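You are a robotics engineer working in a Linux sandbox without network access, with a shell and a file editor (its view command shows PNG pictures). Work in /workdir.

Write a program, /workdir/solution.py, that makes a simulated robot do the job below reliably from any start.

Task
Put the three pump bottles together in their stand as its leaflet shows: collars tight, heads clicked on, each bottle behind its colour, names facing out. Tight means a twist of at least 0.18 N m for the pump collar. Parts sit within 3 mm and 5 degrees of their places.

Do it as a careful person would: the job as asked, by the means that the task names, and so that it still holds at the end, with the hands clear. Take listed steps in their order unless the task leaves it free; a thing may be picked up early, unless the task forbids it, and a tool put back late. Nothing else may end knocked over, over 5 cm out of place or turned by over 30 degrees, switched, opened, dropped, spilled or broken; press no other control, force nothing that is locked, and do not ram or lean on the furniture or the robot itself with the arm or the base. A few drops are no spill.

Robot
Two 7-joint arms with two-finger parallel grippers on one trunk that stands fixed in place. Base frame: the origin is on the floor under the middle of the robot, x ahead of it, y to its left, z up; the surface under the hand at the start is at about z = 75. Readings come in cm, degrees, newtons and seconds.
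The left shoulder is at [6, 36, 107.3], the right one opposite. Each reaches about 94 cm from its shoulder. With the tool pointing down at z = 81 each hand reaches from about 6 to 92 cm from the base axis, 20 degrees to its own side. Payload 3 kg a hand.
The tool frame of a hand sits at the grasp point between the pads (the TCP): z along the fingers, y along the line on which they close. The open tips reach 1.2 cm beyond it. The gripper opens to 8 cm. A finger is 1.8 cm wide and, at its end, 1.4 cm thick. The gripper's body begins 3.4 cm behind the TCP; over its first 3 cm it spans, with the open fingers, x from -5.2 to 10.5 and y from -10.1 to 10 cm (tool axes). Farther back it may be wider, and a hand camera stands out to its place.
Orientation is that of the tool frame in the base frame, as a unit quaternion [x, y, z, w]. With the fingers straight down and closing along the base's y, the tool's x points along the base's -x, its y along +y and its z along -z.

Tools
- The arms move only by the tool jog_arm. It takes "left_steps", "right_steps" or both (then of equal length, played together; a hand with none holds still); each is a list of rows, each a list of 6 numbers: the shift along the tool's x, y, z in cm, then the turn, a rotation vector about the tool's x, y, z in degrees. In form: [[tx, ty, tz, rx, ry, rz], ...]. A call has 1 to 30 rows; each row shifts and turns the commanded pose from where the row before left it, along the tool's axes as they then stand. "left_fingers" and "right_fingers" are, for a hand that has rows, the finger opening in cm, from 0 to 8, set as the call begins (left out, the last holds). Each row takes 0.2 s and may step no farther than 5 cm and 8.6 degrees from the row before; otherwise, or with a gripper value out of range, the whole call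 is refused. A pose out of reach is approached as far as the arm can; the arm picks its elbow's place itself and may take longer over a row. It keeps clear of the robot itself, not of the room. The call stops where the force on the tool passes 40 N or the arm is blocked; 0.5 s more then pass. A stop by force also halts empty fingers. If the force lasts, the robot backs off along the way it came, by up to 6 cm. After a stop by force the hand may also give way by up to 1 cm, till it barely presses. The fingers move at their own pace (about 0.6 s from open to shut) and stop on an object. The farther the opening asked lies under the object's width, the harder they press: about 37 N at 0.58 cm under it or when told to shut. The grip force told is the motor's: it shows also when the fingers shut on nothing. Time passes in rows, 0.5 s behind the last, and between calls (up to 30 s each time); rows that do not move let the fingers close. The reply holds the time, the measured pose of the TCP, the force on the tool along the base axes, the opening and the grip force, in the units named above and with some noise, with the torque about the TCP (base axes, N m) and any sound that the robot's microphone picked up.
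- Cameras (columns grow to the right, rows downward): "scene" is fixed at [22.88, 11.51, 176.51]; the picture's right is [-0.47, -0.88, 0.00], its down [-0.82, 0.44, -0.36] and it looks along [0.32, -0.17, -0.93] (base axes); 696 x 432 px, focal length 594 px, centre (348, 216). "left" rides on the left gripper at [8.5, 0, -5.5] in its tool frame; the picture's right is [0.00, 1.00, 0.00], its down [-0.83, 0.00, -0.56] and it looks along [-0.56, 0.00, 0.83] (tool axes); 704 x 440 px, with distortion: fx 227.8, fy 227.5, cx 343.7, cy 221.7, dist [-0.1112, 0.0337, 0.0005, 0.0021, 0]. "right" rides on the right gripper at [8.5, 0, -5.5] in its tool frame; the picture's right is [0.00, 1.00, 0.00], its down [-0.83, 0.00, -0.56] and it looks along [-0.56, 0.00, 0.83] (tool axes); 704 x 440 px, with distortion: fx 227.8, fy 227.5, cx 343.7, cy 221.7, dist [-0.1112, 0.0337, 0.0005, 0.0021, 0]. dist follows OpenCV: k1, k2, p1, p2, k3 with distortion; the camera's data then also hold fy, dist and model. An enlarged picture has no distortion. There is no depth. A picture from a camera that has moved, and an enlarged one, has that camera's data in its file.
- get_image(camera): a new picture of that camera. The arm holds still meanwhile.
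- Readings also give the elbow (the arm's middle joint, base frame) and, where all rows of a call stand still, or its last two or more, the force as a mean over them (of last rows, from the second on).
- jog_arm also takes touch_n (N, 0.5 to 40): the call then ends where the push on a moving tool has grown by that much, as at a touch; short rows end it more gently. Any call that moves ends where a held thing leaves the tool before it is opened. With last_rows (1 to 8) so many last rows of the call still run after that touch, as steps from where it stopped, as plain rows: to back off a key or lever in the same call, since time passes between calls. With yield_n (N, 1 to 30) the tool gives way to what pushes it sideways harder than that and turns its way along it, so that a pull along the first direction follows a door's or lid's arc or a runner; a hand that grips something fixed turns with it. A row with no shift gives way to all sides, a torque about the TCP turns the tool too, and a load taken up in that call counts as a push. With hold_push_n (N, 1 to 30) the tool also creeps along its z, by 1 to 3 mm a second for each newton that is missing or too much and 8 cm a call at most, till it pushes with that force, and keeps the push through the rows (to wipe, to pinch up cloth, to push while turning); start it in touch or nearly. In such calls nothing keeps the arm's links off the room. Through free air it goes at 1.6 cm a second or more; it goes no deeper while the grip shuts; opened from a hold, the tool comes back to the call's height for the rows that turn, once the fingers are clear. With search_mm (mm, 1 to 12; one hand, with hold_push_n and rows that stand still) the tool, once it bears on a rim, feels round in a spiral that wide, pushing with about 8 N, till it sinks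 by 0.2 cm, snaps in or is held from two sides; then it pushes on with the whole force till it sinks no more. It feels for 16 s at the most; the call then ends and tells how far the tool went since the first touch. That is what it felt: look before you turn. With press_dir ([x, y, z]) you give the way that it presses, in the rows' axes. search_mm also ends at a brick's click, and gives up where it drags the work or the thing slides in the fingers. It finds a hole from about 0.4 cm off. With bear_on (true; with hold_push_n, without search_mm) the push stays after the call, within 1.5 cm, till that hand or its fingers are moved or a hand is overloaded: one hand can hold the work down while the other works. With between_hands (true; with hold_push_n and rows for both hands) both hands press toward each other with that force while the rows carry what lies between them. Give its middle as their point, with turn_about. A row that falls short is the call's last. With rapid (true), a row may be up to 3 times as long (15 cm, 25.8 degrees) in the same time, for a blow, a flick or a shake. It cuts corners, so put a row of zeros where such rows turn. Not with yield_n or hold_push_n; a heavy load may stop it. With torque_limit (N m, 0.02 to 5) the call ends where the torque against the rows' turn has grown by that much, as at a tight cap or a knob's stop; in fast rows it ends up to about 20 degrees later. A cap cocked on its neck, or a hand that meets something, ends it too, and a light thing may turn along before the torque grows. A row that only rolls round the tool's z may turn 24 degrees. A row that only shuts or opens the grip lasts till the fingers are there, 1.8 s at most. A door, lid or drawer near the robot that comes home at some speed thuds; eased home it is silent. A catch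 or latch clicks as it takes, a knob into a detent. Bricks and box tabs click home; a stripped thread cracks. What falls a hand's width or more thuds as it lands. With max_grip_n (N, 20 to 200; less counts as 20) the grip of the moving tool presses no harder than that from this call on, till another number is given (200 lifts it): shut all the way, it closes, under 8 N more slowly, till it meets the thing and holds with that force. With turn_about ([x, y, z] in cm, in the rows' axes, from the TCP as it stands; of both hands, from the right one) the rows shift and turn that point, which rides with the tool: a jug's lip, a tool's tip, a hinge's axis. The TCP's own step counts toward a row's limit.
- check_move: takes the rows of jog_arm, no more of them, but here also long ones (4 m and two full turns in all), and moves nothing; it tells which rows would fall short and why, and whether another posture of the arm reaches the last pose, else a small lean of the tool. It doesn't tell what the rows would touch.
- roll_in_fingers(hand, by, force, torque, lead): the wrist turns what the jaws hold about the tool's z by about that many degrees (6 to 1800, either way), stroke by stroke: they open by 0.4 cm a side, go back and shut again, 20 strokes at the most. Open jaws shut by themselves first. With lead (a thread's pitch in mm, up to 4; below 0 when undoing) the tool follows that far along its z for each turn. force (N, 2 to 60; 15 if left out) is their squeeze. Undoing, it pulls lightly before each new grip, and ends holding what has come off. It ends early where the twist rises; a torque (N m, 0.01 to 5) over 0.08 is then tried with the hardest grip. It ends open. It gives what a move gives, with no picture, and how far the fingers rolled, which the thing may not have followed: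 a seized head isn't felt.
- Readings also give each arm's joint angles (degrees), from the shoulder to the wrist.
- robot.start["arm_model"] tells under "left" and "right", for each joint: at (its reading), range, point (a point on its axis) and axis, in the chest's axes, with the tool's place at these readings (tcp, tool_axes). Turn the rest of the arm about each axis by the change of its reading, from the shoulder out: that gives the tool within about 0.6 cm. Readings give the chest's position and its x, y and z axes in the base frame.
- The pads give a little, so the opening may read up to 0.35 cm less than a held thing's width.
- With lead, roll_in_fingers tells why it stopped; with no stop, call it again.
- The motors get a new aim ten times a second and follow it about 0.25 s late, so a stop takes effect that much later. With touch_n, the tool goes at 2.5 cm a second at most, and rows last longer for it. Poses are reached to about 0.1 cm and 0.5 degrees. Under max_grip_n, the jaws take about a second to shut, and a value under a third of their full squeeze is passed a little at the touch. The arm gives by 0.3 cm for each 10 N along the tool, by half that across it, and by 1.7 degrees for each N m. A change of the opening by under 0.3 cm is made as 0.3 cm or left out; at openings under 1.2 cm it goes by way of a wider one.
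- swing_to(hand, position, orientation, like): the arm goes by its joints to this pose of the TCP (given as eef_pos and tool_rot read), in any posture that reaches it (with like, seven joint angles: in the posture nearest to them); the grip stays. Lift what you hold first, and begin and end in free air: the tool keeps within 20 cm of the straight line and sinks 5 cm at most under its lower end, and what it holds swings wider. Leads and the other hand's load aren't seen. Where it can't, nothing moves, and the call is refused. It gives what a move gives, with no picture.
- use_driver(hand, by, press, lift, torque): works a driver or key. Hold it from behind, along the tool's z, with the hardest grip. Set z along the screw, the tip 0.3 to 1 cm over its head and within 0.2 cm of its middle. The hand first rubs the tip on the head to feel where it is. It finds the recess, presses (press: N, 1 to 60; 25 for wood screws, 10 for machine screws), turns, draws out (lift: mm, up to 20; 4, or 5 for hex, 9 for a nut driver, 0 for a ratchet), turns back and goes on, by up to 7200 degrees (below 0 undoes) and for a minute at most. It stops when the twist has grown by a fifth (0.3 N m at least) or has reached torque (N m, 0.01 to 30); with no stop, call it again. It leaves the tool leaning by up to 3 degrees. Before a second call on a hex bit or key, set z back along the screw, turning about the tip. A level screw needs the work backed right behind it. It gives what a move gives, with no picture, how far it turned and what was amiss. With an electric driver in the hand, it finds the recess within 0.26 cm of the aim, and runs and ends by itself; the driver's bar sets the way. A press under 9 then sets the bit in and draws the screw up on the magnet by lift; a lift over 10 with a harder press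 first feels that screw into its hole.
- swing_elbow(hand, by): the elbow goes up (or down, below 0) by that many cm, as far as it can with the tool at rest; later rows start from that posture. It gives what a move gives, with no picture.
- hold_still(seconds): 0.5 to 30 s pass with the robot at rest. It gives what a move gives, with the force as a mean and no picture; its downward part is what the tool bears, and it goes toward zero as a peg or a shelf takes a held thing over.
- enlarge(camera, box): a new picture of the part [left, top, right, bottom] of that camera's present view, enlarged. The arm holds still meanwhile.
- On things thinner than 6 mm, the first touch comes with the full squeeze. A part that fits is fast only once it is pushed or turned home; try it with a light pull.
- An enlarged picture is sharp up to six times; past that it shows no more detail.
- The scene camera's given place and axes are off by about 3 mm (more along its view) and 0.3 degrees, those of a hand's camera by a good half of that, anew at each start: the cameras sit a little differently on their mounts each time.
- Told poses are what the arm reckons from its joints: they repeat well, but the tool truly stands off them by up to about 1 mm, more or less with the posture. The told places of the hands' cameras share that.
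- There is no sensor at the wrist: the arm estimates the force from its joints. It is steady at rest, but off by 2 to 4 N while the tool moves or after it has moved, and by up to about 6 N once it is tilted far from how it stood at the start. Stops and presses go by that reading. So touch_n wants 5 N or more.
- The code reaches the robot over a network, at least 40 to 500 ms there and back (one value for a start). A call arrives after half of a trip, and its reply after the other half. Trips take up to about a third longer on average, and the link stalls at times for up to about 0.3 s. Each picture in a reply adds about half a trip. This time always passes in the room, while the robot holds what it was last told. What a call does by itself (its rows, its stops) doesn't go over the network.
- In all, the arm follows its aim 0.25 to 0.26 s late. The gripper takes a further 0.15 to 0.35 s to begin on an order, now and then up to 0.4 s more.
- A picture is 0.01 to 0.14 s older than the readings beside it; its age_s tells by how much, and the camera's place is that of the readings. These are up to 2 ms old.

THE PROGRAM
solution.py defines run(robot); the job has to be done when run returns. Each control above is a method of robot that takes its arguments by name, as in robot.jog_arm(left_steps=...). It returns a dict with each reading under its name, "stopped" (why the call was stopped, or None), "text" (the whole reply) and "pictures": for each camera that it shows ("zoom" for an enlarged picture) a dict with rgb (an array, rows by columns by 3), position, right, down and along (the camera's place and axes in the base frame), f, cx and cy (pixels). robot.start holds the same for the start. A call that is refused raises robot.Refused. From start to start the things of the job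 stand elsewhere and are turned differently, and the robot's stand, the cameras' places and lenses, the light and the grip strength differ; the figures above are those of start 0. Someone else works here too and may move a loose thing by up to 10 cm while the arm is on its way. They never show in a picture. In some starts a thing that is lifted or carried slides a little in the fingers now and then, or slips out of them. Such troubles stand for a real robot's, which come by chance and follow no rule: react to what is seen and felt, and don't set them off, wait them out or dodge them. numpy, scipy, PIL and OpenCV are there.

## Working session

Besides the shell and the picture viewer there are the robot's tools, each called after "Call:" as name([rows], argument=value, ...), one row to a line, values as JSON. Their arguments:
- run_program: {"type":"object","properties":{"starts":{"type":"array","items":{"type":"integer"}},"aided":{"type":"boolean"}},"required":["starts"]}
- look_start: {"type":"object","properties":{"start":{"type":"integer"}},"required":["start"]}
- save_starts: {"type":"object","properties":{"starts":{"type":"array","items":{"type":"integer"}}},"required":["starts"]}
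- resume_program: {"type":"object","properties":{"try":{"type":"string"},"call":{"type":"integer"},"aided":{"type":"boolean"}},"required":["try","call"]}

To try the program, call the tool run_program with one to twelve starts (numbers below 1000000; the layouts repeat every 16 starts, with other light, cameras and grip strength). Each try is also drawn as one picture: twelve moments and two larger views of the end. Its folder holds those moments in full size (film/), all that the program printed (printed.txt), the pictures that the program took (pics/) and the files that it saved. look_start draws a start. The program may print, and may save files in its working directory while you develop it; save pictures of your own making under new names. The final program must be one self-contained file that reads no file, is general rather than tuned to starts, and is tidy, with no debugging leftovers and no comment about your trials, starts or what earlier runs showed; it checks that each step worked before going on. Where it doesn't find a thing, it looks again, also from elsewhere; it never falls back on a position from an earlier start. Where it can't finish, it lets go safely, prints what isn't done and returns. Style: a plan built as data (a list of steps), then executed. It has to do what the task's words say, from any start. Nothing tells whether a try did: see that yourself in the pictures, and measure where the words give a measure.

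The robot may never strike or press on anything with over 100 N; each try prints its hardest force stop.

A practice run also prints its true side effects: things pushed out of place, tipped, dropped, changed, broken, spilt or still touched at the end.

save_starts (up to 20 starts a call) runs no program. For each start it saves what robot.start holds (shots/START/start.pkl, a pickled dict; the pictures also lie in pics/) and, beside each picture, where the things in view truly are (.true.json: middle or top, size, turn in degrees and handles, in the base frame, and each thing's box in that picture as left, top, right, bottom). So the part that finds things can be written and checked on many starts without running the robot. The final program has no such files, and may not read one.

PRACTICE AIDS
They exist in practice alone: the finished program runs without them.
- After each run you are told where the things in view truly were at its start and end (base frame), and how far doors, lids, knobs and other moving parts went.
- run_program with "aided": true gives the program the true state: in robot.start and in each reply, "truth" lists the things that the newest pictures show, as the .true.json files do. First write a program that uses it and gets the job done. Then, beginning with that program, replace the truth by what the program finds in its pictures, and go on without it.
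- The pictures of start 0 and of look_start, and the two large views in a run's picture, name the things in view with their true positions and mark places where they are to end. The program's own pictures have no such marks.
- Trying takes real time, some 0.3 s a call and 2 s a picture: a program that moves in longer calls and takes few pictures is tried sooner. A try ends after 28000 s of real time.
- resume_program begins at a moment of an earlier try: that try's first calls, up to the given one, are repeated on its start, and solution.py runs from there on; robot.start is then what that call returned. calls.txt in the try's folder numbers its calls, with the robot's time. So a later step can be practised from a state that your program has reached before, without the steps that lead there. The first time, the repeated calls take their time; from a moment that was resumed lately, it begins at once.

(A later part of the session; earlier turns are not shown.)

```bash
cd /workdir && wc -l src/*.py && cat src/80_job.py
```

```text
   232 src/10_geometry.py
    76 src/20_models.py
   240 src/30_vision.py
   109 src/40_kinds.py
   159 src/50_search.py
   233 src/60_arm.py
   161 src/65_plan.py
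   227 src/70_routes.py
   550 src/80_job.py
  1987 total


# ---------------------------------------------------------------- doing the job

# Where each hand takes its wide pictures, as x, y (to its own side), yaw and tilt over the board.
SURVEYS = (((4.5, 5, 0, 15), (-5, 13, 0, 20), (4.5, 27, 0, 15), (-5, 37, 0, 20)),
           ((-3, 3, 0, 25), (9, 14, 50, 20), (9, 36, -70, 20), (-6, 46, 50, 20)))
# Offsets, ahead and to the left of the hand, for one try at a seat after the other.
NUDGES = ((0, 0, 0), (0, 0, 0), (0.18, 0, 0), (-0.18, 0, 0), (0, 0.15, 0), (0, -0.15, 0))
TOUCH = 6.0
TRIES = 8


def over(tool, points):
    """A tool pose raised until the fingertips are above some points."""
    return raised(tool, max(points[:, 2].max() + 1.5 - lowest([(fingers_at(1.0), tool)]), 1.5))


def holds_spring(chamber, view):
    """Whether a steep view shows the dark spring deep in a chamber, with the pale wall bare over it."""
    away = unit((chamber.top - view.camera.p) * (1, 1, 0))
    arc = np.array([turn(Z, angle) @ away for angle in range(-50, 51, 10)])
    wall, *coil = (np.median(view.sample(view.tints, chamber.top + radius * arc - depth * Z)[:, 0])
                   for radius, depth in ((0.82, 0.4), (0.2, 1.2), (0.3, 1.2), (0.4, 1.2), (0.5, 1.2)))
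    trace("sunk", float(wall), wall - np.array(coil), float(wall - np.mean(coil)), angle_between(view.camera.p - chamber.top, Z))
    return wall - np.mean(coil) > 1.35


def by_its_names(strip, view):
    """The strip's pose, turned round if a view of one of its faces shows that the coloured fields are on the other side."""
    side = math.copysign(1, strip.pose.inverse()(view.camera.p)[0])
    fields = (np.array(list(product([0.2 * side], end * side * np.arange(4.5, 9.4, 0.3), (1.3, 1.7, 2.1)))) for end in (-1, 1))
    amber, blue = (np.nanmedian(view.sample(view.tints, strip.pose(field))[:, 1]) for field in fields)
    trace("names", side, float(blue - amber))
    return strip.pose if (blue - amber > 0.6) == (side < 0) else strip.pose @ Pose(R=turn(Z, 180))


class Job:
    def __init__(self, robot):
        self.robot = robot
        self.arms = [Arm(robot, side) for side in ("left", "right")]
        self.bench = Bench()
        self.planner = Planner(self.bench, self.arms)
        self.transfers = {}             # how each step's part was brought
        self.nudges = {step: cycle(NUDGES) for step in PLAN}
        self.fast, self.done = set(), set()
        self.way_back = None            # how the held thing can be put down where it came from

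    # ---- getting about

    def park(self, arm):
        if arm.aim.gap(arm.rest)[0] > 1:
            try:
                self.follow(arm, arm.rest)
            except Trouble:
                with suppress(Trouble):
                    arm.go(arm.within_reach(at_level(arm.pose, arm.rest.p[2])), pace=0.5, touch=2 * TOUCH)
                if arm.pose.p[2] < self.bench.board.p[2] + 25:
                    raise
                arm.limber_up()
        if arm.wandered:
            arm.limber_up()

    def make_way(self, arm):
        for other in self.arms:
            if other is not arm:
                self.park(other)

    def travel(self, arm, goal, opening=None):
        self.make_way(arm)
        self.follow(arm, goal, opening)

    def follow(self, arm, goal, opening=None):
        router = self.planner.router(arm, opening or arm.opening, arm.load)
        legs = router.route(arm.aim, goal)
        if legs is None:
            raise Trouble(f"there is no clear way for the {arm.side} arm")
        trace("route", arm.side, [leg[-1].p.round(1).tolist() for leg in legs], round(heading(goal)))
        for leg in legs:
            pace = np.clip(2 * router.room(leg, 2.3), 1.2, 3.0 if arm.held else 4.5)
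            arm.go(*leg[1:], pace=pace, fingers=opening if leg is legs[-1] else None)

    def can_travel(self, arm, goal, opening=None, then=()):
        """Whether there is a clear way to a goal, and on through some poses, that the arm can follow."""
        if legs := self.planner.router(arm, opening or arm.opening, arm.load).route(arm.aim, goal):
            self.make_way(arm)
        return bool(legs) and arm.can_follow([*(pose for leg in legs for pose in leg[1:]), *then])

    def choose(self, transfers):
        """The first of some transfers that has a clear path which its arm can follow."""
        for arm in self.arms:
            if arm.wandered:
                self.park(arm)
        for transfer in islice(transfers, 30):
            if path := self.planner.path(transfer):
                self.make_way(transfer.grasp.arm)
                if transfer.grasp.arm.can_follow(path):
                    return transfer
        return None

    # ---- looking

    def get_ready(self):
        """Calibrate the cameras and find the board."""
        for arm in self.arms:
            arm.go(at_level(arm.aim, max(arm.aim.p[2], 112)), fingers=8.0)
        for x, y in ((48, 22), (58, 20), (42, 28)):
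            views = []
            for arm in self.arms:
                arm.go(hand_at((x, y * arm.sign, 112), tilt=15))
                arm.calibrated = arm.calibrated or arm.calibrate()
                views.append(arm.enlarge((40, 0, 664, 390)))
            self.bench.board, quality = find_board(views)
            trace("board", self.bench.board, quality)
            if quality > 0.7 and all(arm.calibrated for arm in self.arms):
                return
        if quality < 0.5:
            raise Trouble("the board with the parts was not found")

    def survey(self, thorough=False):
        """Look over the whole table, and from more sides if a thing is still missing."""
        views = []
        for spots in SURVEYS:
            for arm in sorted(self.arms, key=lambda arm: -arm.aim.gap(arm.rest)[0]):
                for x, y, yaw, tilt in spots:
                    pose = arm.within_reach(self.bench.board @ hand_at((x, y * arm.sign, 28), yaw * arm.sign, tilt))
                    if self.planner.router(arm, 8.0).route(arm.aim, pose):
                        self.travel(arm, pose, 8.0)
                        views.append(arm.enlarge((88, 0, 600, 320)))
            if spots is SURVEYS[-1] or not thorough:
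                self.bench.update(views, 0.18 if spots is SURVEYS[-1] else 0.33)
                if all(thing.pose for thing in self.bench.things):
                    return

    def inspect(self, arm, hover, points, opening=None):
        """Two close pictures: from a step aside, as nearly over the points as may be, and from the hover pose.

        What the hand holds is measured anew on the way.
        """
        router = self.planner.router(arm, opening or arm.opening, arm.load)
        back, across = unit(hover.R[:, 0] * (-1, -1, 0)), unit(hover.R[:, 1] * (1, 1, 0))
        asides = [hover.shifted(by + rise * Z) for by in (6 * back, 3.5 * back, 5 * across, -5 * across, -4 * back) for rise in (1.5, 4)]
        roomy = (pose for pose in asides if arm.posture(pose)[0] < 70 and arm.strain(pose) < math.inf
                 and router.room([pose], 1.5) > 1.0 and router.room([hover, pose], 0.5) > 0.15)
        aside = next((pose for pose in roomy if self.can_travel(arm, pose, opening, [hover])), None)
        if aside is None:
            aside = raised(hover, 2)
            self.travel(arm, hover, opening)
        views, glances = [], []
        for pose in (aside, hover):
            self.travel(arm, pose, opening)
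            arm.go(pose)
            views.append(arm.look_at(points))
            glances += [arm.glance()] if arm.held else []
        if arm.held:
            self.refit_hold(arm, glances)
        return [view.behind([(arm.held.kind.shape, view.camera @ arm.mount.inverse() @ arm.hold)] if arm.held else []) for view in views]

    def peer(self, points, axes, slants):
        """A picture of some points from a direction whose angle to one of some axes lies between two slants."""
        middle = points.mean(axis=0)
        poses = [hand_at(middle + turn(Z, yaw) @ (ahead, 0, rise), yaw) for yaw in (0, 45, -45, 90, -90)
                 for ahead, rise in ((4.7, 4), (3, 8), (0, 13), (-3, 9), (-6, 12))]
        for arm, pose in sorted(product(self.arms, poses), key=lambda way: way[0].strain(way[1]) + way[0].aim.gap(way[1])[0] / 20):
            slant = min(angle_between(pose(arm.mount.p) - middle, axis) for axis in axes)
            if slants[0] < slant < slants[1] and self.planner.router(arm, arm.opening).room([pose], 1.2) > 1 and self.can_travel(arm, pose):
                self.travel(arm, pose)
                arm.go(pose)
                return arm.look_at(points)
        raise Trouble("there is no place to look from")

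    def read_names(self, strip):
        """Look at a face of the name strip, and note which way its names face."""
        normal = strip.pose.R[:, 0]
        view = self.peer(margin(strip.points, 1.0), (normal, -normal), (0, 62))
        strip.pose = by_its_names(strip, view)
        return view

    def relocate(self, thing, views, reach=0.5, lean=4.0, play=0.0, least=0.5):
        """Fit a thing anew in close pictures; with `play` its level is measured too. Tells whether they bear it out."""
        shape, spin = thing.kind.shape, 0 if thing.kind.round and thing.pose.lean < 20 else 3
        views = [view.behind(self.bench.bodies([thing]) + self.bench.fixtures()) for view in views]
        views = [view for view in views if len(edges_of(shape, thing.pose, view).local) > 12]
        rested, fits = None if play else self.bench.rested(thing), []
        for start, play in ((rested, 0), (thing.pose, play or 0.3)):
            if start is None or not views:
                continue
            give, tilt = (0.3, lean) if play else (0.04, lean if start.lean < 10 else 0.5)
            pose = locate(shape, [start], views, (reach, reach, play), (0.3, 0.3, give, tilt, tilt, spin), tries=4)
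            if pose.lean < 5:
                pose = refine(shape, Pose(pose.p, turn(Z, pose.yaw)), views, (0.2, 0.2, give, 0.7, 0.7, spin), reaches=(5, 3, 2.5))
            quality = min(support(shape, pose, views[-1:]), support(shape, pose, views))
            trace("relocated", thing.kind.name, pose, "moved", pose.p - thing.pose.p, play, float(quality), compare(thing.kind, pose))
            sketch(views, [(shape, pose)], thing.kind.name)
            if quality > least:
                fits.append((quality - (0.1 if play else 0), pose))
            if quality > 0.75:
                break
        if fits:
            self.bench.move(thing, max(fits, key=lambda fit: fit[0])[1])
        return bool(fits)

    def refit_hold(self, arm, views):
        """Measure how the held thing sits in the fingers; it may have slid, twisted or swung."""
        kind = arm.held.kind
        shape, spin, sway = kind.shape, 0 if kind.round else 2.5, 1.0 if kind.crisp else 0.15
        level = unit(np.cross(Y, arm.pose.R[2]))
        pads = Pose((0, 0, 0.6), np.column_stack([level, Y, np.cross(level, Y)]))
        kept = refine(shape, arm.hold, views, (0.07 * sway, 0.04, 0.11, 1.0, 1.5 * sway, spin), frame=pads)
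        moved = [arm.hold.turned(Y, angle, pads.p) for angle in (np.arange(-15, 16, 3 if shape.radius < 4 else 1.5) if kind.crisp else [0])]
        moved += [arm.hold.turned(pads.R[:, 2], angle, pads.p) for angle in range(-33, 34, 3) if spin]
        slid = locate(shape, moved, views, (0.3 * sway, 0, 1.0), (0.15 * sway, 0.04, 0.15, 1.5, 1.5 * sway, spin), axes=pads.R)
        qualities = [support(shape, hold, views) for hold in (kept, slid)]
        hold = slid if qualities[1] > qualities[0] + 0.12 else kept
        trace("hold", arm.held.kind.name, "kept", kept.p - arm.hold.p, arm.hold.gap(kept)[1], "slid", slid.p - arm.hold.p, arm.hold.gap(slid)[1], np.array(qualities), compare(arm.held.kind, arm.pose @ hold))
        sketch(views, [(shape, hold)], "held " + arm.held.kind.name)
        if max(qualities) < 0.45:
            raise Trouble(f"the {arm.held.kind.name} does not sit in the fingers as it should")
        arm.hold = hold

    # ---- taking and letting go

    def take(self, grasp):
        """Find a thing exactly, and close the fingers on it."""
        arm, thing = grasp.arm, grasp.thing
        views = self.inspect(arm, grasp.hover, margin(thing.points, 1.0), grasp.opening)
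        if not self.relocate(thing, views, reach=0.8, least=0.58):
            self.miss(thing, f"the {thing.kind.name} is not where it was")
        if self.planner.router(arm, grasp.opening).room([grasp.tool, grasp.hover], 0.3) < -0.1:
            raise Trouble(f"there is no room to take the {thing.kind.name}")
        tool = grasp.tool if thing.pose.lean > 5 else grasp.upright_tool
        arm.go(at_level(tool, grasp.hover.p[2]), pace=1.5)
        met = all(arm.go(tool, pace=0.5, touch=TOUCH + more) and arm.pose.p[2] > tool.p[2] + 0.25 for more in (0, 1))
        if met or not arm.settle(tool):
            raise Trouble(f"the fingers met something at the {thing.kind.name}")
        arm.set_fingers(0.0)
        arm.hold = grasp.hold
        trace("gripped", thing.kind.name, arm.opening, arm.force)
        if not grasp.grip.fits(arm.opening):
            self.miss(thing, f"the fingers did not get the {thing.kind.name}")

    def miss(self, thing, why):
        if thing in self.bench.loose():
            self.bench.lose(thing)
        raise Trouble(why)

    def lift(self, grasp):
        arm, thing = grasp.arm, grasp.thing
        lifted = self.planner.lifted(arm, arm.aim, (thing.kind.shape, grasp.hold), [thing])
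        self.way_back = Transfer(grasp, thing.pose, Pose(), rim=lifted.p[2] - arm.aim.p[2] - 2.5)
        arm.held, thing.pose = thing, None
        arm.go(lifted, pace=1.0)

    def open(self, arm):
        """Open the fingers a little; what they held is taken to stay where it is."""
        if arm.held:
            arm.held.pose, arm.held = arm.pose @ arm.hold, None
        arm.set_fingers(min(arm.opening + 1.1, 8.0))

    def set_down(self, transfer):
        """Lower the held thing onto a transfer's goal and let it go."""
        arm, thing, spot = transfer.grasp.arm, transfer.grasp.thing, transfer.goal
        self.travel(arm, transfer.tool(spot, transfer.rim + 3, arm.hold))
        with suppress(Trouble):
            self.refit_hold(arm, [arm.glance()])
        arm.settle(transfer.tool(spot, transfer.rim + transfer.height + 1, arm.hold), arm.hold.p)
        arm.go(transfer.tool(spot, transfer.height - 0.15, arm.hold), pace=0.3, touch=TOUCH)
        self.open(arm)
        thing.pose = tidied(thing.kind, at_level(thing.pose, spot.p[2]))
        arm.go(over(arm.aim, thing.points), pace=0.8)

    def stage(self, thing, step, extra=()):
        """Set a thing down where it is better placed for its step."""
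        transfer = self.choose(self.planner.stagings(thing, step, extra))
        if transfer is None:
            self.miss(thing, f"neither hand can take the {thing.kind.name}")
        trace("stage", thing.kind.name, thing.pose, "to", transfer.goal, transfer.grasp.arm.side, transfer.grasp.grip.cost)
        self.take(transfer.grasp)
        self.lift(transfer.grasp)
        self.set_down(transfer)

    def clear_way(self, step):
        """Move aside the loose parts that would be shut in before their turn comes."""
        bench = self.bench
        for thing in bench.loose():
            own = [other for other in PLAN if other.kind is thing.kind and other not in bench.placed][-1]
            coming = [(other.kind.shape, bench.seat(other)) for other in PLAN[:PLAN.index(own)]
                      if other not in bench.placed and other.kind is not thing.kind]
            if thing.pose and coming and Obstacles(coming).clearance([thing.body], 12) < 12:
                if self.planner.handiness(thing, coming) > self.planner.handiness(thing) + 1.1:
                    self.stage(thing, own, coming)

    # ---- putting a part in its place

    def seat_points(self, step):
        """What a close picture of a step's seat should hold."""
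        rim = raised(self.bench.seat(step), step.rim)
        return margin(rim.p[None], 2.5) if step.hosts else margin(rim(step.kind.shape.points * (1, 1, 0)), 2.0)

    def find_hosts(self, step, views):
        for host in self.bench.hosts(step):
            if not self.relocate(host, views, lean=0.3 if host is self.bench.stand else 2.0):
                self.done -= {other for other, thing in self.bench.placed.items() if thing is host}
                raise Trouble(f"the {host.kind.name} is not where it was")

    def insert(self, transfer, step):
        """Lower the held part into its seat, looking and aiming anew whenever it meets a rim.

        A part that does not show how the rim has swung it is taken anew instead.
        """
        arm, bench = transfer.grasp.arm, self.bench
        hosts = bench.hosts(step)
        for nudge in islice(self.nudges[step], len(NUDGES) if step.kind.crisp else 1):
            views = self.inspect(arm, transfer.tool(bench.seat(step, hosts[0]), step.rim + 3, arm.hold), self.seat_points(step))
            self.find_hosts(step, views)
            first, last = (bench.seat(step, host).shifted(turn(Z, heading(arm.aim)) @ nudge) for host in (hosts[0], hosts[-1]))
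            arm.go(transfer.tool(first, step.rim + 1.5, arm.hold), pace=1.0)
            entered = arm.settle(transfer.tool(first, step.rim + 0.3, arm.hold), arm.hold.p) and (
                self.push_in(arm, step, last, step.rim - 0.2) if step.tight else self.lower(transfer, step, first, last))
            if entered or not self.back_out(arm, step, transfer.tool(first, step.rim + 3, arm.hold).p[2]):
                bench.placed[step] = arm.held
                arm.held.pose, arm.held = arm.pose @ arm.hold, None
                return
        raise Trouble(f"the {step.kind.name} would not go in")

    def lower(self, transfer, step, first, last):
        """Lower a part along its guides until it touches, slowly past the rim. Tells whether it got deep enough."""
        arm, end = transfer.grasp.arm, max(step.stop, transfer.height)
        inside = max(step.rim - 0.6, end)
        way = [(first, height) for height in (*np.arange(step.rim + 0.18, inside, -0.12), inside)]
        way += [(last, max(inside - 0.8, end)), (last, end - (0.0 if transfer.height or step.stop > 0.8 else 0.15))]
        arm.go(*(transfer.tool(seat, height, arm.hold) for seat, height in way), pace=0.4, touch=TOUCH)
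        height = arm.pose(arm.hold.p)[2] - last.p[2]
        trace("inserted", step.kind.name, "height", height, "end", end, arm.force, compare(step.kind, arm.pose @ arm.hold))
        return height < max(end, step.fall) + 0.3

    def push_in(self, arm, step, seat, rim=math.inf):
        """Press a tight part home, unless it bears on a rim. Tells whether it went in."""
        for force in arm.press(0.15, 27):
            height = arm.pose(arm.hold.p)[2] - seat.p[2]
            if force > 6 and height > rim or force > 12 and height < 0.05:
                break
        trace("inserted", step.kind.name, "height", height, "force", force, compare(step.kind, arm.pose @ arm.hold))
        arm.ease()
        return height < rim

    def back_out(self, arm, step, level):
        """Raise a part off its seat. If it sticks in its host and lifts that along, put both back. Tells whether it came free."""
        host, stuck = self.bench.hosts(step)[0], arm.pose
        arm.go(at_level(arm.aim, level), pace=0.8)
        if step.clings:
            views = [arm.look_at(margin(self.seat_points(step), 1.5)).behind([(step.kind.shape, arm.pose @ arm.hold)] + self.bench.bodies([host]))]
            stayed, came = (support(host.kind.shape, locate(host.kind.shape, [raised(host.pose, rise)], views, (0.25, 0.25, 0.3), (0.1, 0.1, 0.1, 1, 1, 0)), views)
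                            for rise in (0, level - stuck.p[2]))
            trace("back_out", float(stayed), float(came))
            if came > stayed:
                arm.go(stuck, pace=0.3, touch=TOUCH)
                return False
        return True

    def bring(self, step):
        """Take a part for a step, by way of a free spot if need be, and lower it into its seat."""
        for _ in range(4):
            things = self.bench.candidates(step)
            if not things:
                raise Trouble(f"no {step.kind.name} was found")
            if step.kind is STRIP_KIND:
                self.read_names(things[0])
            for thing in things:
                if transfer := self.choose(self.planner.for_step(thing, step)):
                    trace("transfer", thing.kind.name, thing.pose, transfer.grasp.arm.side, "cost", transfer.grasp.grip.cost, "open", transfer.grasp.opening, "height", transfer.height)
                    self.take(transfer.grasp)
                    self.transfers[step] = transfer
                    self.lift(transfer.grasp)
                    return self.insert(transfer, step)
            self.stage(things[0], step)
        raise Trouble(f"the {step.kind.name} could not be brought to its place")

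    def tighten(self, arm, step):
        """Screw the collar down, measure the twist that it bears, and turn the bottle back square."""
        seat = self.bench.seat(step, self.bench.hosts(step)[-1])
        home = hand_at(seat(COLLAR_KIND.grips[0].tool.p), heading(arm.aim))
        self.open(arm)
        for turns in range(6):
            arm.settle(raised(home, max(step.stop - 0.2 * turns, 0)))
            if arm.screw(240):
                break
        for _ in range(3):
            arm.settle(home)
            slack = arm.torque[2]
            arm.set_fingers(0.0)
            for _ in range(20):
                pose = arm.aim.turned(Z, -2)
                arm.go(pose, pose, pose)
                if arm.torque[2] - slack > 0.33:
                    break
            loaded = arm.torque[2]
            self.open(arm)
            trace("twist", _, slack, loaded, arm.torque[2], compare(step.kind, seat))
            if loaded - arm.torque[2] > 0.22:
                self.fast.add(step)
                arm.settle(home)
                arm.set_fingers(0.0)
                arm.go(arm.aim.turned(Z, 4.5), pace=0.5)
                return
        raise Trouble("the collar does not get tight")

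    def click_on(self, arm, step):
        """Press the head straight down until it snaps onto the stem."""
        for force in arm.press(0.12, 31):
            if "snap" in arm.text or force > 31:
                self.fast.add(step)
                break
        arm.ease()

    def vantage(self, step):
        """An arm and a tool pose from which to look at a placed part: from right above, if there is room."""
        thing, grasp = self.bench.placed[step], self.transfers[step].grasp
        points = np.vstack([thing.points, self.bench.hosts(step)[-1].points])
        above = over(hand_at(thing.top), points)
        for arm in sorted(self.arms, key=lambda arm: arm is not grasp.arm):
            if arm.strain(above.shifted(3.5 * X + 1.5 * Z)) < math.inf and self.planner.router(arm, arm.opening).room([above], 1) > 0.5:
                return arm, above
        return grasp.arm, over(grasp.tool, points)

    def check(self, step):
        """Look at a placed part. Tells how far it is off its seat: in cm, in lean and in turn."""
        bench, thing, transfer = self.bench, self.bench.placed[step], self.transfers[step]
        arm, host = transfer.grasp.arm, bench.hosts(step)[-1]
        thing.pose = bench.seat(step, host) @ transfer.spin
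        if arm.aim.gap(transfer.grasp.tool)[0] < 5:
            arm.go(over(arm.aim, np.vstack([thing.points, host.points])), pace=0.8)
        arm, hover = self.vantage(step)
        views = self.inspect(arm, hover, np.vstack([self.seat_points(step), thing.top]))
        if step.finish == "tighten":
            views.insert(0, arm.look_at(np.vstack([bench.stand.points, host.points])))
            self.relocate(bench.stand, views[:1], lean=0.3)
        if step.kind is SPRING_KIND:
            views.append(self.peer(margin(host.top[None], 2.0), [Z], (17, 28)))
        self.relocate(host, views, lean=0.3 if host is bench.stand else 2.0)
        thing.pose = bench.seat(step, host) @ transfer.spin
        if step.kind is STRIP_KIND:
            views.append(self.read_names(thing))
        if not (holds_spring(host, views[-1]) if step.kind is SPRING_KIND else self.relocate(thing, views, play=np.clip(step.rim, 0.7, 1.5))):
            bench.lose(thing)
            self.fast.discard(step)
            raise Trouble(f"the {step.kind.name} is not seen in its place")
        off = bench.seat(step, host).inverse() @ thing.pose
        turned = bench.stand.pose.inverse() @ (host if step.finish == "tighten" else thing).pose
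        spin = 0.0 if step.kind.round and not step.finish else wrap(turned.yaw, 90 if step.finish == "tighten" else step.kind.period)
        trace("CHECK", str(step), off, "spin", spin)
        return float(np.linalg.norm(off.p)), off.lean, spin

    def do(self, step):
        """Carry out a step and see that it worked; a part that is fast but turned is set square."""
        if step not in self.bench.placed:
            self.clear_way(step)
            self.bring(step)
            arm = self.transfers[step].grasp.arm
            if step.finish:
                FINISHES[step.finish](self, arm, step)
            self.open(arm)
        for _ in range(4):
            distance, lean, spin = self.check(step)
            seated = distance < 0.3 and lean < 4.5 and (not step.finish or step in self.fast)
            if seated and abs(spin) < 3.5:
                return
            if not step.finish and not step.tight:
                del self.bench.placed[step]
                raise Trouble(f"the {step.kind.name} does not sit in its place")
            grasp = self.transfers[step].grasp
            self.take(grasp)
            if seated:
                grasp.arm.go(grasp.arm.aim.turned(Z, -spin, grasp.thing.pose.p), pace=0.5)
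            elif step.tight:
                self.push_in(grasp.arm, step, self.bench.seat(step))
            else:
                FINISHES[step.finish](self, grasp.arm, step)
            self.open(grasp.arm)
        raise Trouble(f"the {step.kind.name} does not sit in its place")

    # ---- when things go wrong

    def let_go(self):
        """Put down what is still held, where it came from or on a free spot, and open the fingers."""
        for arm in self.arms:
            if arm.held and self.way_back.grasp.grip.fits(arm.opening):
                spare = list(islice(self.planner.ways_down(self.way_back.grasp), 3))
                for transfer in spare + [self.way_back] if arm.held.kind.round else [self.way_back] + spare:
                    if arm.held:
                        with suppress(Trouble):
                            self.set_down(transfer)
                if arm.held:
                    with suppress(Trouble):
                        arm.go(at_level(arm.aim, self.bench.board.p[2]), pace=0.3, touch=TOUCH)
            if arm.held or arm.gripping:
                arm.held = None
                self.open(arm)

    def recover(self, step, thorough):
        """Free the hands and look over the table; a part that slipped out over its seat is looked for there first."""
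        self.let_go()
        transfer = self.transfers.get(step)
        if transfer and not transfer.grasp.thing.pose and step not in self.bench.placed:
            if np.linalg.norm((transfer.grasp.arm.pose(transfer.grasp.hold.p) - self.bench.seat(step).p)[:2]) < 1.5:
                self.bench.placed[step] = transfer.grasp.thing
                with suppress(Trouble):
                    self.check(step)
        self.survey(thorough)

    def work(self, plan):
        """Do the steps in their order, trying each anew after trouble."""
        troubles, unsure = dict.fromkeys(plan, 0), True
        while step := next((step for step in plan if step not in self.done), None):
            try:
                trace("STEP", str(step))
                if unsure:
                    self.recover(step, thorough=troubles[step] > 1)
                if not self.bench.stand.pose:
                    raise Trouble("the stand was not found")
                self.do(step)
                self.done.add(step)
                unsure = False
            except Trouble as trouble:
                print(f"{step}: {trouble}")
                trace("TROUBLE", str(step), trouble)
                troubles[step], unsure = troubles[step] + 1, True
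                if troubles[step] == TRIES:
                    return

    def retire(self):
        self.let_go()
        for arm in sorted(self.arms, key=lambda arm: -arm.aim.gap(arm.rest)[0]):
            with suppress(Trouble):
                self.park(arm)


FINISHES = {"tighten": Job.tighten, "click on": Job.click_on}


def run(robot):
    job = Job(robot)
    try:
        job.get_ready()
        job.work(PLAN)
        job.retire()
    except Trouble as trouble:
        print(trouble)
    left = [str(step) for step in PLAN if step not in job.done]
    print("Not done: " + ", ".join(left) if left else "All steps are done.")
```

```bash
cd /workdir && cat src/10_geometry.py src/20_models.py src/40_kinds.py
```

```text
import copy
import math
from contextlib import suppress
from dataclasses import dataclass
from functools import cached_property, lru_cache
from itertools import cycle, islice, product

import cv2
import numpy as np
from scipy.ndimage import map_coordinates
from scipy.spatial import ConvexHull
from scipy.spatial.transform import Rotation

X, Y, Z = np.eye(3)


# ---------------------------------------------------------------- poses

def unit(v):
    v = np.asarray(v, float)
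    return v / np.maximum(np.linalg.norm(v, axis=-1, keepdims=True), 1e-12)


def turn(axis, degrees):
    return Rotation.from_rotvec(math.radians(degrees) * unit(axis)).as_matrix()


def wrap(degrees, period=360.0):
    return (degrees + period / 2) % period - period / 2


def angle_between(a, b):
    return math.degrees(math.acos(np.clip(unit(a) @ unit(b), -1, 1)))


def swing(a, b):
    """The least turn that takes one direction into another."""
    return turn(np.cross(a, b), angle_between(a, b))


class Pose:
    """A place p and an orientation R; poses chain with @."""

    def __init__(self, p=(0, 0, 0), R=None):
        self.p = np.array(p, float)
        self.R = np.eye(3) if R is None else np.array(R, float)

    def __matmul__(self, other):
        return Pose(self.p + self.R @ other.p, self.R @ other.R)

    def __call__(self, points):
        return np.asarray(points, float) @ self.R.T + self.p

    def inverse(self):
        return Pose(-self.R.T @ self.p, self.R.T)

    def shifted(self, by):
        return Pose(self.p + by, self.R)

    def turned(self, axis, degrees, about=None):
        about = self.p if about is None else about
        Q = turn(axis, degrees)
        return Pose(about + Q @ (self.p - about), Q @ self.R)

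    def toward(self, other, share):
        between = Rotation.from_matrix(self.R.T @ other.R).as_rotvec()
        return Pose(self.p + share * (other.p - self.p), self.R @ Rotation.from_rotvec(share * between).as_matrix())

    def gap(self, other):
        """Distance in cm and angle in degrees to another pose."""
        cosine = (np.trace(self.R.T @ other.R) - 1) / 2
        return float(np.linalg.norm(other.p - self.p)), math.degrees(math.acos(np.clip(cosine, -1, 1)))

    @property
    def yaw(self):
        return math.degrees(math.atan2(self.R[1, 0] - self.R[0, 1], self.R[0, 0] + self.R[1, 1]))

    @property
    def lean(self):
        return angle_between(self.R[:, 2], Z)


def raised(pose, by):
    return pose.shifted(by * Z)


def at_level(pose, level):
    return raised(pose, level - pose.p[2])


def margin(points, by):
    return np.vstack([points + by * way for way in (X, -X, Y, -Y, Z, -Z)])


# ---------------------------------------------------------------- shapes

def ring(a, b, r, z, x=0.0, y=0.0):
    """A level rectangle of half sizes a, b with corners rounded by r."""
    steps = 1 if r == 0 else 10
    points = []
    for quarter, (sx, sy) in enumerate(((1, 1), (-1, 1), (-1, -1), (1, -1))):
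        for t in (quarter + np.linspace(0, 1, steps + 1)[:steps + (r > 0)]) * math.pi / 2:
            points.append((x + sx * (a - r) + r * math.cos(t), y + sy * (b - r) + r * math.sin(t), z))
    points = np.array(points)
    return points[np.linalg.norm(points - np.roll(points, 1, 0), axis=1) > 1e-6]


def disc(r, z):
    return ring(r, r, r, z)


def along(corners, spacing):
    """Evenly spaced points on an open polyline, with their directions."""
    lengths = np.linalg.norm(np.diff(corners, axis=0), axis=1)
    ends = np.cumsum(lengths)
    count = max(1, round(ends[-1] / spacing))
    s = (np.arange(count) + 0.5) * ends[-1] / count
    i = np.searchsorted(ends, s)
    directions = (corners[i + 1] - corners[i]) / lengths[i, None]
    return corners[i + 1] - directions * (ends[i] - s)[:, None], directions


class Solid:
    """The convex hull of some rings; those named in `creases` show as edges even inside the outline."""

    def __init__(self, *rings, creases=None):
        self.rings = rings
        self.creases = range(len(rings)) if creases is None else creases
        self.points = np.vstack(rings)
        self.ring_of = np.concatenate([np.full(len(r), k) for k, r in enumerate(rings)])
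        self.planes = np.unique(ConvexHull(self.points).equations.round(6), axis=0)

    def outside(self, points):
        """About how far each point lies outside (below zero: inside)."""
        return (points @ self.planes[:, :3].T + self.planes[:, 3]).max(axis=1)

    def crossing(self, points, directions, grow):
        """Where rays enter and leave the solid, grown by a skin."""
        height = points @ self.planes[:, :3].T + self.planes[:, 3] - grow
        rate = directions @ self.planes[:, :3].T
        t = -height / np.where(np.abs(rate) < 1e-9, 1e-9, rate)
        entering = rate <= -1e-9
        return np.maximum(np.where(entering, t, 0).max(axis=1), 0), np.where(entering, np.inf, t).min(axis=1)


def box(x0, x1, y0, y1, z0, z1, r=0.0, creases=None):
    middle = ((x0 + x1) / 2, (y0 + y1) / 2)
    return Solid(*(ring((x1 - x0) / 2, (y1 - y0) / 2, r, z, *middle) for z in (z0, z1)), creases=creases)


def lathe(*profile, creases=None):
    return Solid(*(disc(r, z) for r, z in profile), creases=creases)


class Shape:
    """Convex solids less convex holes, with printed lines (marks) on them."""

    def __init__(self, solids, holes=(), marks=()):
        self.solids, self.holes, self.marks = list(solids), list(holes), list(marks)
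        self.points = np.vstack([s.points for s in self.solids] + self.marks)
        self.low, self.high = self.points.min(axis=0), self.points.max(axis=0)
        self.middle = (self.low + self.high) / 2
        self.radius = float(np.linalg.norm(self.points - self.middle, axis=1).max())

    def hides(self, points, eye):
        """Which points the shape hides from an eye (all in the shape's frame)."""
        directions = unit(eye - points)
        hidden = np.zeros(len(points), bool)
        if not np.any(np.linalg.norm(np.cross(self.middle - points, directions), axis=1) < self.radius):
            return hidden
        holes = [h.crossing(points, directions, 0.03) for h in self.holes]
        for solid in self.solids:
            enter, leave = solid.crossing(points, directions, -0.012)
            blocked = leave > enter + 0.01
            for hole_enter, hole_leave in holes:
                blocked &= ~((hole_enter <= enter + 1e-6) & (hole_leave >= leave))
            hidden |= blocked
        return hidden

    def outside(self, points):
        distance = np.min([s.outside(points) for s in self.solids], axis=0)
        for walls in self.hole_walls:
            distance = np.maximum(distance, -(points @ walls[:, :3].T + walls[:, 3]).max(axis=1))
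        return distance

    @cached_property
    def hole_walls(self):
        """For each hole, its planes without that of its mouth."""
        faces = np.vstack([solid.planes for solid in self.solids])
        return [hole.planes[np.abs(hole.planes[:, None] - faces).max(axis=2).min(axis=1) > 1e-3] for hole in self.holes]

    @cached_property
    def skin(self):
        """Points spread over the sides, for clearance tests."""
        spacing, layers = 0.5 + self.radius / 25, []
        for solid in self.solids:
            for a, b in zip(solid.rings, solid.rings[1:]):
                count = math.ceil(np.linalg.norm(a - b, axis=1).max() / spacing)
                for share in np.linspace(0, 1, count + 1):
                    between = a + share * (b - a)
                    layers.append(along(np.vstack([between, between[:1]]), spacing)[0])
                    if len(a) == 4:
                        layers.append(between)
        return np.vstack(layers)

    @cached_property
    def filled(self):
        return Shape(self.solids)

    def nearest(self, points, enough):
        points = points[np.all((points > self.low - enough) & (points < self.high + enough), axis=1)]
        return min(self.outside(points).min(), enough) if len(points) else enough


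class Obstacles:
    """Bodies, each a (shape, pose) pair, to keep clear of."""

    def __init__(self, bodies):
        self.bodies = [(shape, pose.inverse(), pose(shape.skin)) for shape, pose in bodies]
        self.low, self.high = (np.array([end(skin, axis=0) for _, _, skin in self.bodies]) for end in (np.min, np.max))

    def clearance(self, bodies, enough):
        """About the least distance to some other bodies, if it is less than enough."""
        for shape, pose in bodies:
            skin, back = pose(shape.skin), pose.inverse()
            apart = np.maximum(self.low - skin.max(axis=0), skin.min(axis=0) - self.high).max(axis=1)
            for k in np.flatnonzero(apart < enough):
                other, other_back, other_skin = self.bodies[k]
                enough = other.nearest(other_back(skin), shape.nearest(back(other_skin), enough))
                if enough < 0:
                    return enough
        return enough


# ---------------------------------------------------------------- what the things look like (cm)

def pillar(r, x, y, z0, z1, creases=()):
    return Solid(ring(r, r, r, z0, x, y), ring(r, r, r, z1, x, y), creases=creases)


def upright_face(x, half_width, z0, z1):
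    return np.array([[x, half_width, z1], [x, -half_width, z1], [x, -half_width, z0], [x, half_width, z0]])


PITCH = 7.5
TABLE_LEVEL = 75.0
BOARD_THICKNESS = 1.2

# The kit's board has its origin in the middle of its top, x away from the robot.
SLAB = Shape([box(-16, 16, -40, 40, -BOARD_THICKNESS, 0, creases=[1])])
RACKS = [box(9.3, 11.7, -33.55, -16.45, 0, 5), box(-6.3, -3.7, 16.2, 33.8, 0, 1.1, creases=[1])]
BOARD = Shape(SLAB.solids + RACKS, [pillar(0.72, -5, 25 + k * PITCH, 0, 1.1, creases=[1]) for k in (-1, 0, 1)])
RAILS = [Shape([box(x, x + 1.15, 18, 32, 0, 0.8)]) for x in (-13.4, -11.75)]
PEGS = [Shape([pillar(0.35, x, y + k * PITCH, 0, 0.9)]) for x, y in ((1.5, 25), (-7, -25)) for k in (-1, 0, 1)]
FIXTURES = [Shape([rack]) for rack in RACKS] + RAILS + PEGS
TABLE = Shape([box(-21, 21, -65, 65, -6, -BOARD_THICKNESS)])
# The space in which parts are looked for.
AIR = Shape([box(-20.5, 21, -60, 60, -BOARD_THICKNESS, 0), box(0, 16, -40, 40, 0, 19)])
# The leaflet, and room for whatever else stands behind the board.
BACKDROP = Shape([Solid(upright_face(17, 21.5, -2, -1) + 4.3 * Y, upright_face(32, 21.5, -2, 25.5) + 4.3 * Y),
                  box(20, 60, -65, 26, -2, 6), box(29, 60, -65, 26, -2, 20)])

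# The stand has its origin under the middle pocket, x to its back.
STAND = Shape([box(-8.94, 3.55, -11.48, 11.48, 0, 2.34, r=0.76), box(-3.29, 3.53, -11.45, 11.45, 2.33, 3.5, creases=[1])],
              [box(-2.72, 2.72, k * PITCH - 2.72, k * PITCH + 2.72, 0.8, 3.5, creases=[1]) for k in (-1, 0, 1)]
              + [box(-6.76, -3.79, -9.67, 9.67, 1.6, 2.34, creases=[1]), box(-8.0, -7.52, -10.13, 10.13, 1.6, 2.34, creases=[1])])

# Parts have their origin in the middle of their foot, and their front toward -x.
BOTTLE = Shape([Solid(ring(2.4, 2.4, 1.1, 0), ring(2.6, 2.6, 1.2, 0.3), ring(2.6, 2.6, 1.2, 9.9), ring(2.1, 2.1, 0.95, 10.7), creases=[3]),
                lathe((1.36, 10.7), (1.36, 12.15), (1.25, 12.4), creases=[2])], [lathe((1.1, 0.8), (1.1, 12.4), creases=[1])])
CHAMBER = Shape([lathe((0.3, 0), (0.3, 7.3), creases=[]), lathe((0.3, 7.3), (0.975, 8.25), (0.975, 12.6), creases=[2]),
                 lathe((1.31, 11.4), (1.31, 11.6), creases=[1])], [lathe((0.82, 8.4), (0.82, 12.6), creases=[1])])
SPRING = Shape([lathe((0.62, 0), (0.62, 3.0), creases=[])])
PISTON = Shape([lathe((0.69, 0), (0.69, 1.1), creases=[1]), lathe((0.4, 1.1), (0.4, 4.05), (0.28, 4.2), creases=[])])
COLLAR = Shape([lathe((1.76, 0), (1.76, 1.75)), lathe((1.32, 1.75), (1.32, 2.65), (1.18, 2.8), creases=[1])],
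               [lathe((0.47, 2.4), (0.47, 2.8), creases=[1]), lathe((1.42, 0), (1.42, 1.4), creases=[0])])
HEAD = Shape([lathe((0.875, 0), (0.875, 1.1), creases=[]), lathe((1.3, 1.1), (1.3, 1.95), (1.15, 2.1), creases=[0, 2]),
              Solid(upright_face(-1.1, 0.5, 1.15, 2.0), upright_face(-4.0, 0.35, 1.2, 1.75), creases=[1])])
TRAY = Shape([box(-1.4, 1.4, -9.5, 9.5, 0, 1.7, r=0.45, creases=[1])], [box(-1.28, 1.28, -9.38, 9.38, 0.2, 1.7, creases=[])])
STRIP = Shape([box(-0.2, 0.2, -10, 10, 0, 2.8)])


# The hand, in its tool frame.
@lru_cache(maxsize=None)
def fingers_at(opening):
    solids = []
    for side in (1, -1):
        def section(half_width, thickness, z):
            return ring(half_width, thickness / 2, 0, z, 0, side * (opening + thickness) / 2)
        solids += [Solid(section(0.9, 1.55, -0.6), section(0.9, 1.45, 1.25)),
                   Solid(section(0.95, 1.7, -0.6), section(1.05, 2.65, -2.3), section(1.05, 2.65, -3.4))]
    return Shape(solids)


PALM = Shape([Solid(ring(1.9, 10.2, 0, -3.4), ring(2.7, 10.3, 0, -7), ring(2.7, 10.3, 0, -10.5)),
              box(-5.4, -2, -4.5, 4.5, -8, -4.2), box(-4.6, 4.6, -10, 10, -16, -10.5)])
CAMERA_HOUSING = Shape([box(6.5, 10.6, -1.6, 1.6, -8.5, -4.85), box(2.5, 9, -2, 2, -11, -7.5)])
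# Around the flange's axis, x pointing to the forearm.
WRIST = Shape([box(-6, 16, -8, 8, -27, -15, r=5)])


def finger_lines(opening):
    """The sharp lines of its own hand that a hand camera sees."""
    lines = [np.array([[1.92, -2, -3.5], [1.92, 2, -3.5]])]
    for side in (1, -1):
        lines += [np.array([[0.89, side * (opening / 2 + 0.95), z] for z in (-0.5, 0.9)]),
                  np.array([[0.89, side * (opening / 2 + y), 1.02] for y in (0.15, 1.3)])]
    return Shape([], marks=lines)


# ---------------------------------------------------------------- the kinds of parts

# Lightness, blueness and greenness against the board's wood: means, then spreads.
PAINTS = {"board": ((0.0, 0.0, 0.0), (0.35, 0.08, 0.022)),
          "shade": ((-0.6, 0.03, 0.0), (0.3, 0.13, 0.035)),
          "table": ((-0.4, -0.4, 0.08), (0.4, 0.2, 0.06)),
          "holder": ((-0.1, 0.0, -0.08), (0.35, 0.12, 0.03)),
          "dark": ((-0.9, 0.45, -0.08), (0.4, 0.2, 0.05)),
          "steel": ((-0.72, 0.57, -0.11), (0.3, 0.15, 0.03)),
          "grey": ((-0.1, 0.45, -0.07), (0.35, 0.13, 0.03)),
          "white": ((0.7, 0.42, -0.06), (0.35, 0.13, 0.03)),
          "amber": ((-0.5, -1.35, 0.56), (0.35, 0.45, 0.2)),
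          "cream": ((0.05, -0.08, 0.085), (0.35, 0.11, 0.028)),
          "blue": ((-0.8, 0.65, -0.29), (0.4, 0.3, 0.09)),
          "teal": ((-0.4, 1.0, 0.28), (0.4, 0.3, 0.12))}

DOWN = np.diag([-1.0, 1.0, -1.0])


def hand_at(place, yaw=0.0, tilt=0.0):
    """A tool pose: fingers down and camera toward the robot, then tilted (camera up) and turned."""
    return Pose(place, turn(Z, yaw) @ DOWN @ turn(Y, tilt))


@dataclass(frozen=True, eq=False)
class Grip:
    """A tool pose in a part's frame. Grips that cost 3 or more serve only to stand a fallen part up."""
    tool: Pose
    width: float
    cost: float

    def fits(self, opening):
        return max(self.width - 0.45, 0.07) < opening < self.width + 0.3


def grips_across(width, level, spins=(0,), tilts=(0,), cost=0.0):
    """Grips across a part's axis that bring the lowest corner of the fingers down to a level."""
    grips = []
    for spin, tilt in product(spins, tilts):
        lean = math.radians(tilt)
        corner = 0.65 * abs(math.cos(lean)) + 0.9 * abs(math.sin(lean))
        for back in (0.0, 0.3, 0.6) if tilt else (0.0,):
            pads = hand_at((0, 0, level + corner), spin, tilt) @ Pose((0, 0, -0.6))
            aside = turn(Z, spin) @ X * math.copysign(back, tilt)
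            grips.append(Grip(pads.shifted(aside), width, cost + abs(tilt) / 30 + back))
    return grips


def grips_on_wall(width, x, z, tilts, palm):
    """Grips on a long wall near its ends, with the hand leaning out so that its body begins at y = `palm`."""
    return [Grip(hand_at((x, end * (palm - turn(X, tilt)[1] @ (0, -1.9, -3.4)), z), 90 * end, tilt), width, abs(tilt - tilts[0]) / 10)
            for end in (1, -1) for tilt in tilts]


@dataclass(frozen=True, eq=False)
class Kind:
    """`period` is the turn about its axis after which it is the same; `rests` are the ways it can lie on a flat top."""
    name: str
    shape: Shape
    paints: tuple
    period: float
    rests: tuple
    grips: tuple = ()
    leans: tuple = ()       # further ways it may be found, propped on something
    stands: bool = True     # whether it can stand upright by itself
    crisp: bool = True      # whether its ends are sharp enough to show how it has swung in the fingers

    @property
    def round(self):
        return self.period < 30

    def likenesses(self, pose):
        return [pose @ Pose(R=turn(Z, spin)) for spin in np.arange(0, 360, self.period)]


def tipped(axis, *angles):
    return tuple(turn(axis, angle) for angle in angles)


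SLANTS = (0, 15, -15, 30, -30, 45, -45, 55, -55)
ALL_ROUND = tuple(range(-165, 181, 15))
BOTTLE_GRIPS = (*grips_across(2.72, 11.05, range(0, 90, 15), SLANTS[:5]), *grips_across(5.2, 7.5, tilts=SLANTS, cost=3))

STAND_KIND = Kind("stand", STAND, ("grey", "white"), 360, tipped(Y, 0))
AMBER, CREAM, BLUE = (Kind(f"{paint} bottle", BOTTLE, (paint,), 90, tipped(Y, 0, 90), BOTTLE_GRIPS)
                      for paint in ("amber", "cream", "blue"))
CHAMBER_KIND = Kind("chamber", CHAMBER, ("white", "grey"), 15, tipped(Y, 0, 85),
                    (*grips_across(1.95, 11.75, tilts=SLANTS), *grips_across(1.95, 9.2, tilts=ALL_ROUND, cost=3)),
                    tipped(Y, 30, 60), stands=False)
SPRING_KIND = Kind("spring", SPRING, ("dark", "steel", "grey"), 15, tipped(Y, 0, 90),
                   grips_across(1.24, 1.75, tilts=SLANTS), tipped(Y, 30, 60), crisp=False)
PISTON_KIND = Kind("piston", PISTON, ("teal",), 15, tipped(Y, 0, 95, 180),
                   (*grips_across(0.8, 2.5, tilts=SLANTS), *grips_across(1.38, 0.1, tilts=ALL_ROUND, cost=3)), tipped(Y, 30, 60))
COLLAR_KIND = Kind("collar", COLLAR, ("dark", "steel", "grey"), 15, tipped(Y, 0, 90, 180),
                   (*grips_across(3.5, 1.1), *grips_across(3.5, 0.3, tilts=ALL_ROUND, cost=3),
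                    *grips_across(2.64, 1.85, tilts=SLANTS, cost=3.5)))
HEAD_KIND = Kind("head", HEAD, ("dark", "steel", "grey"), 360, tipped(Y, 0, 180),
                 (*grips_across(2.6, 0.85, (0, 180)), *grips_across(2.6, 0.85, (30, -30, 150, -150), cost=0.5),
                  *grips_across(2.6, 0.6, tilts=ALL_ROUND, cost=3)), tipped(Y, -20) + tipped(X, 90, -90))
TRAY_KIND = Kind("drip tray", TRAY, ("white", "grey"), 180, tipped(Y, 0, 90),
                 (*grips_on_wall(0.2, -1.33, 2.48, (55, 52, 57), 10.42), Grip(hand_at((0, 0, 1.7), 90), 2.8, 3),
                  *(Grip(grip.tool.shifted(9.44 * Y), 0.2, grip.cost) for grip in grips_across(0.2, 0.7, (0, 180), SLANTS[:5], cost=3.5))),
                 tipped(Y, 25))
STRIP_KIND = Kind("name strip", STRIP, ("white", "grey"), 360, tipped(Y, 0, 90),
                  grips_on_wall(0.4, 0, 3.5, (50, 45, 55), 10.7))
KIT = (STAND_KIND, AMBER, BLUE, CREAM, TRAY_KIND, STRIP_KIND,
       *3 * [CHAMBER_KIND], *3 * [PISTON_KIND], *3 * [COLLAR_KIND], *3 * [HEAD_KIND], *3 * [SPRING_KIND])
```

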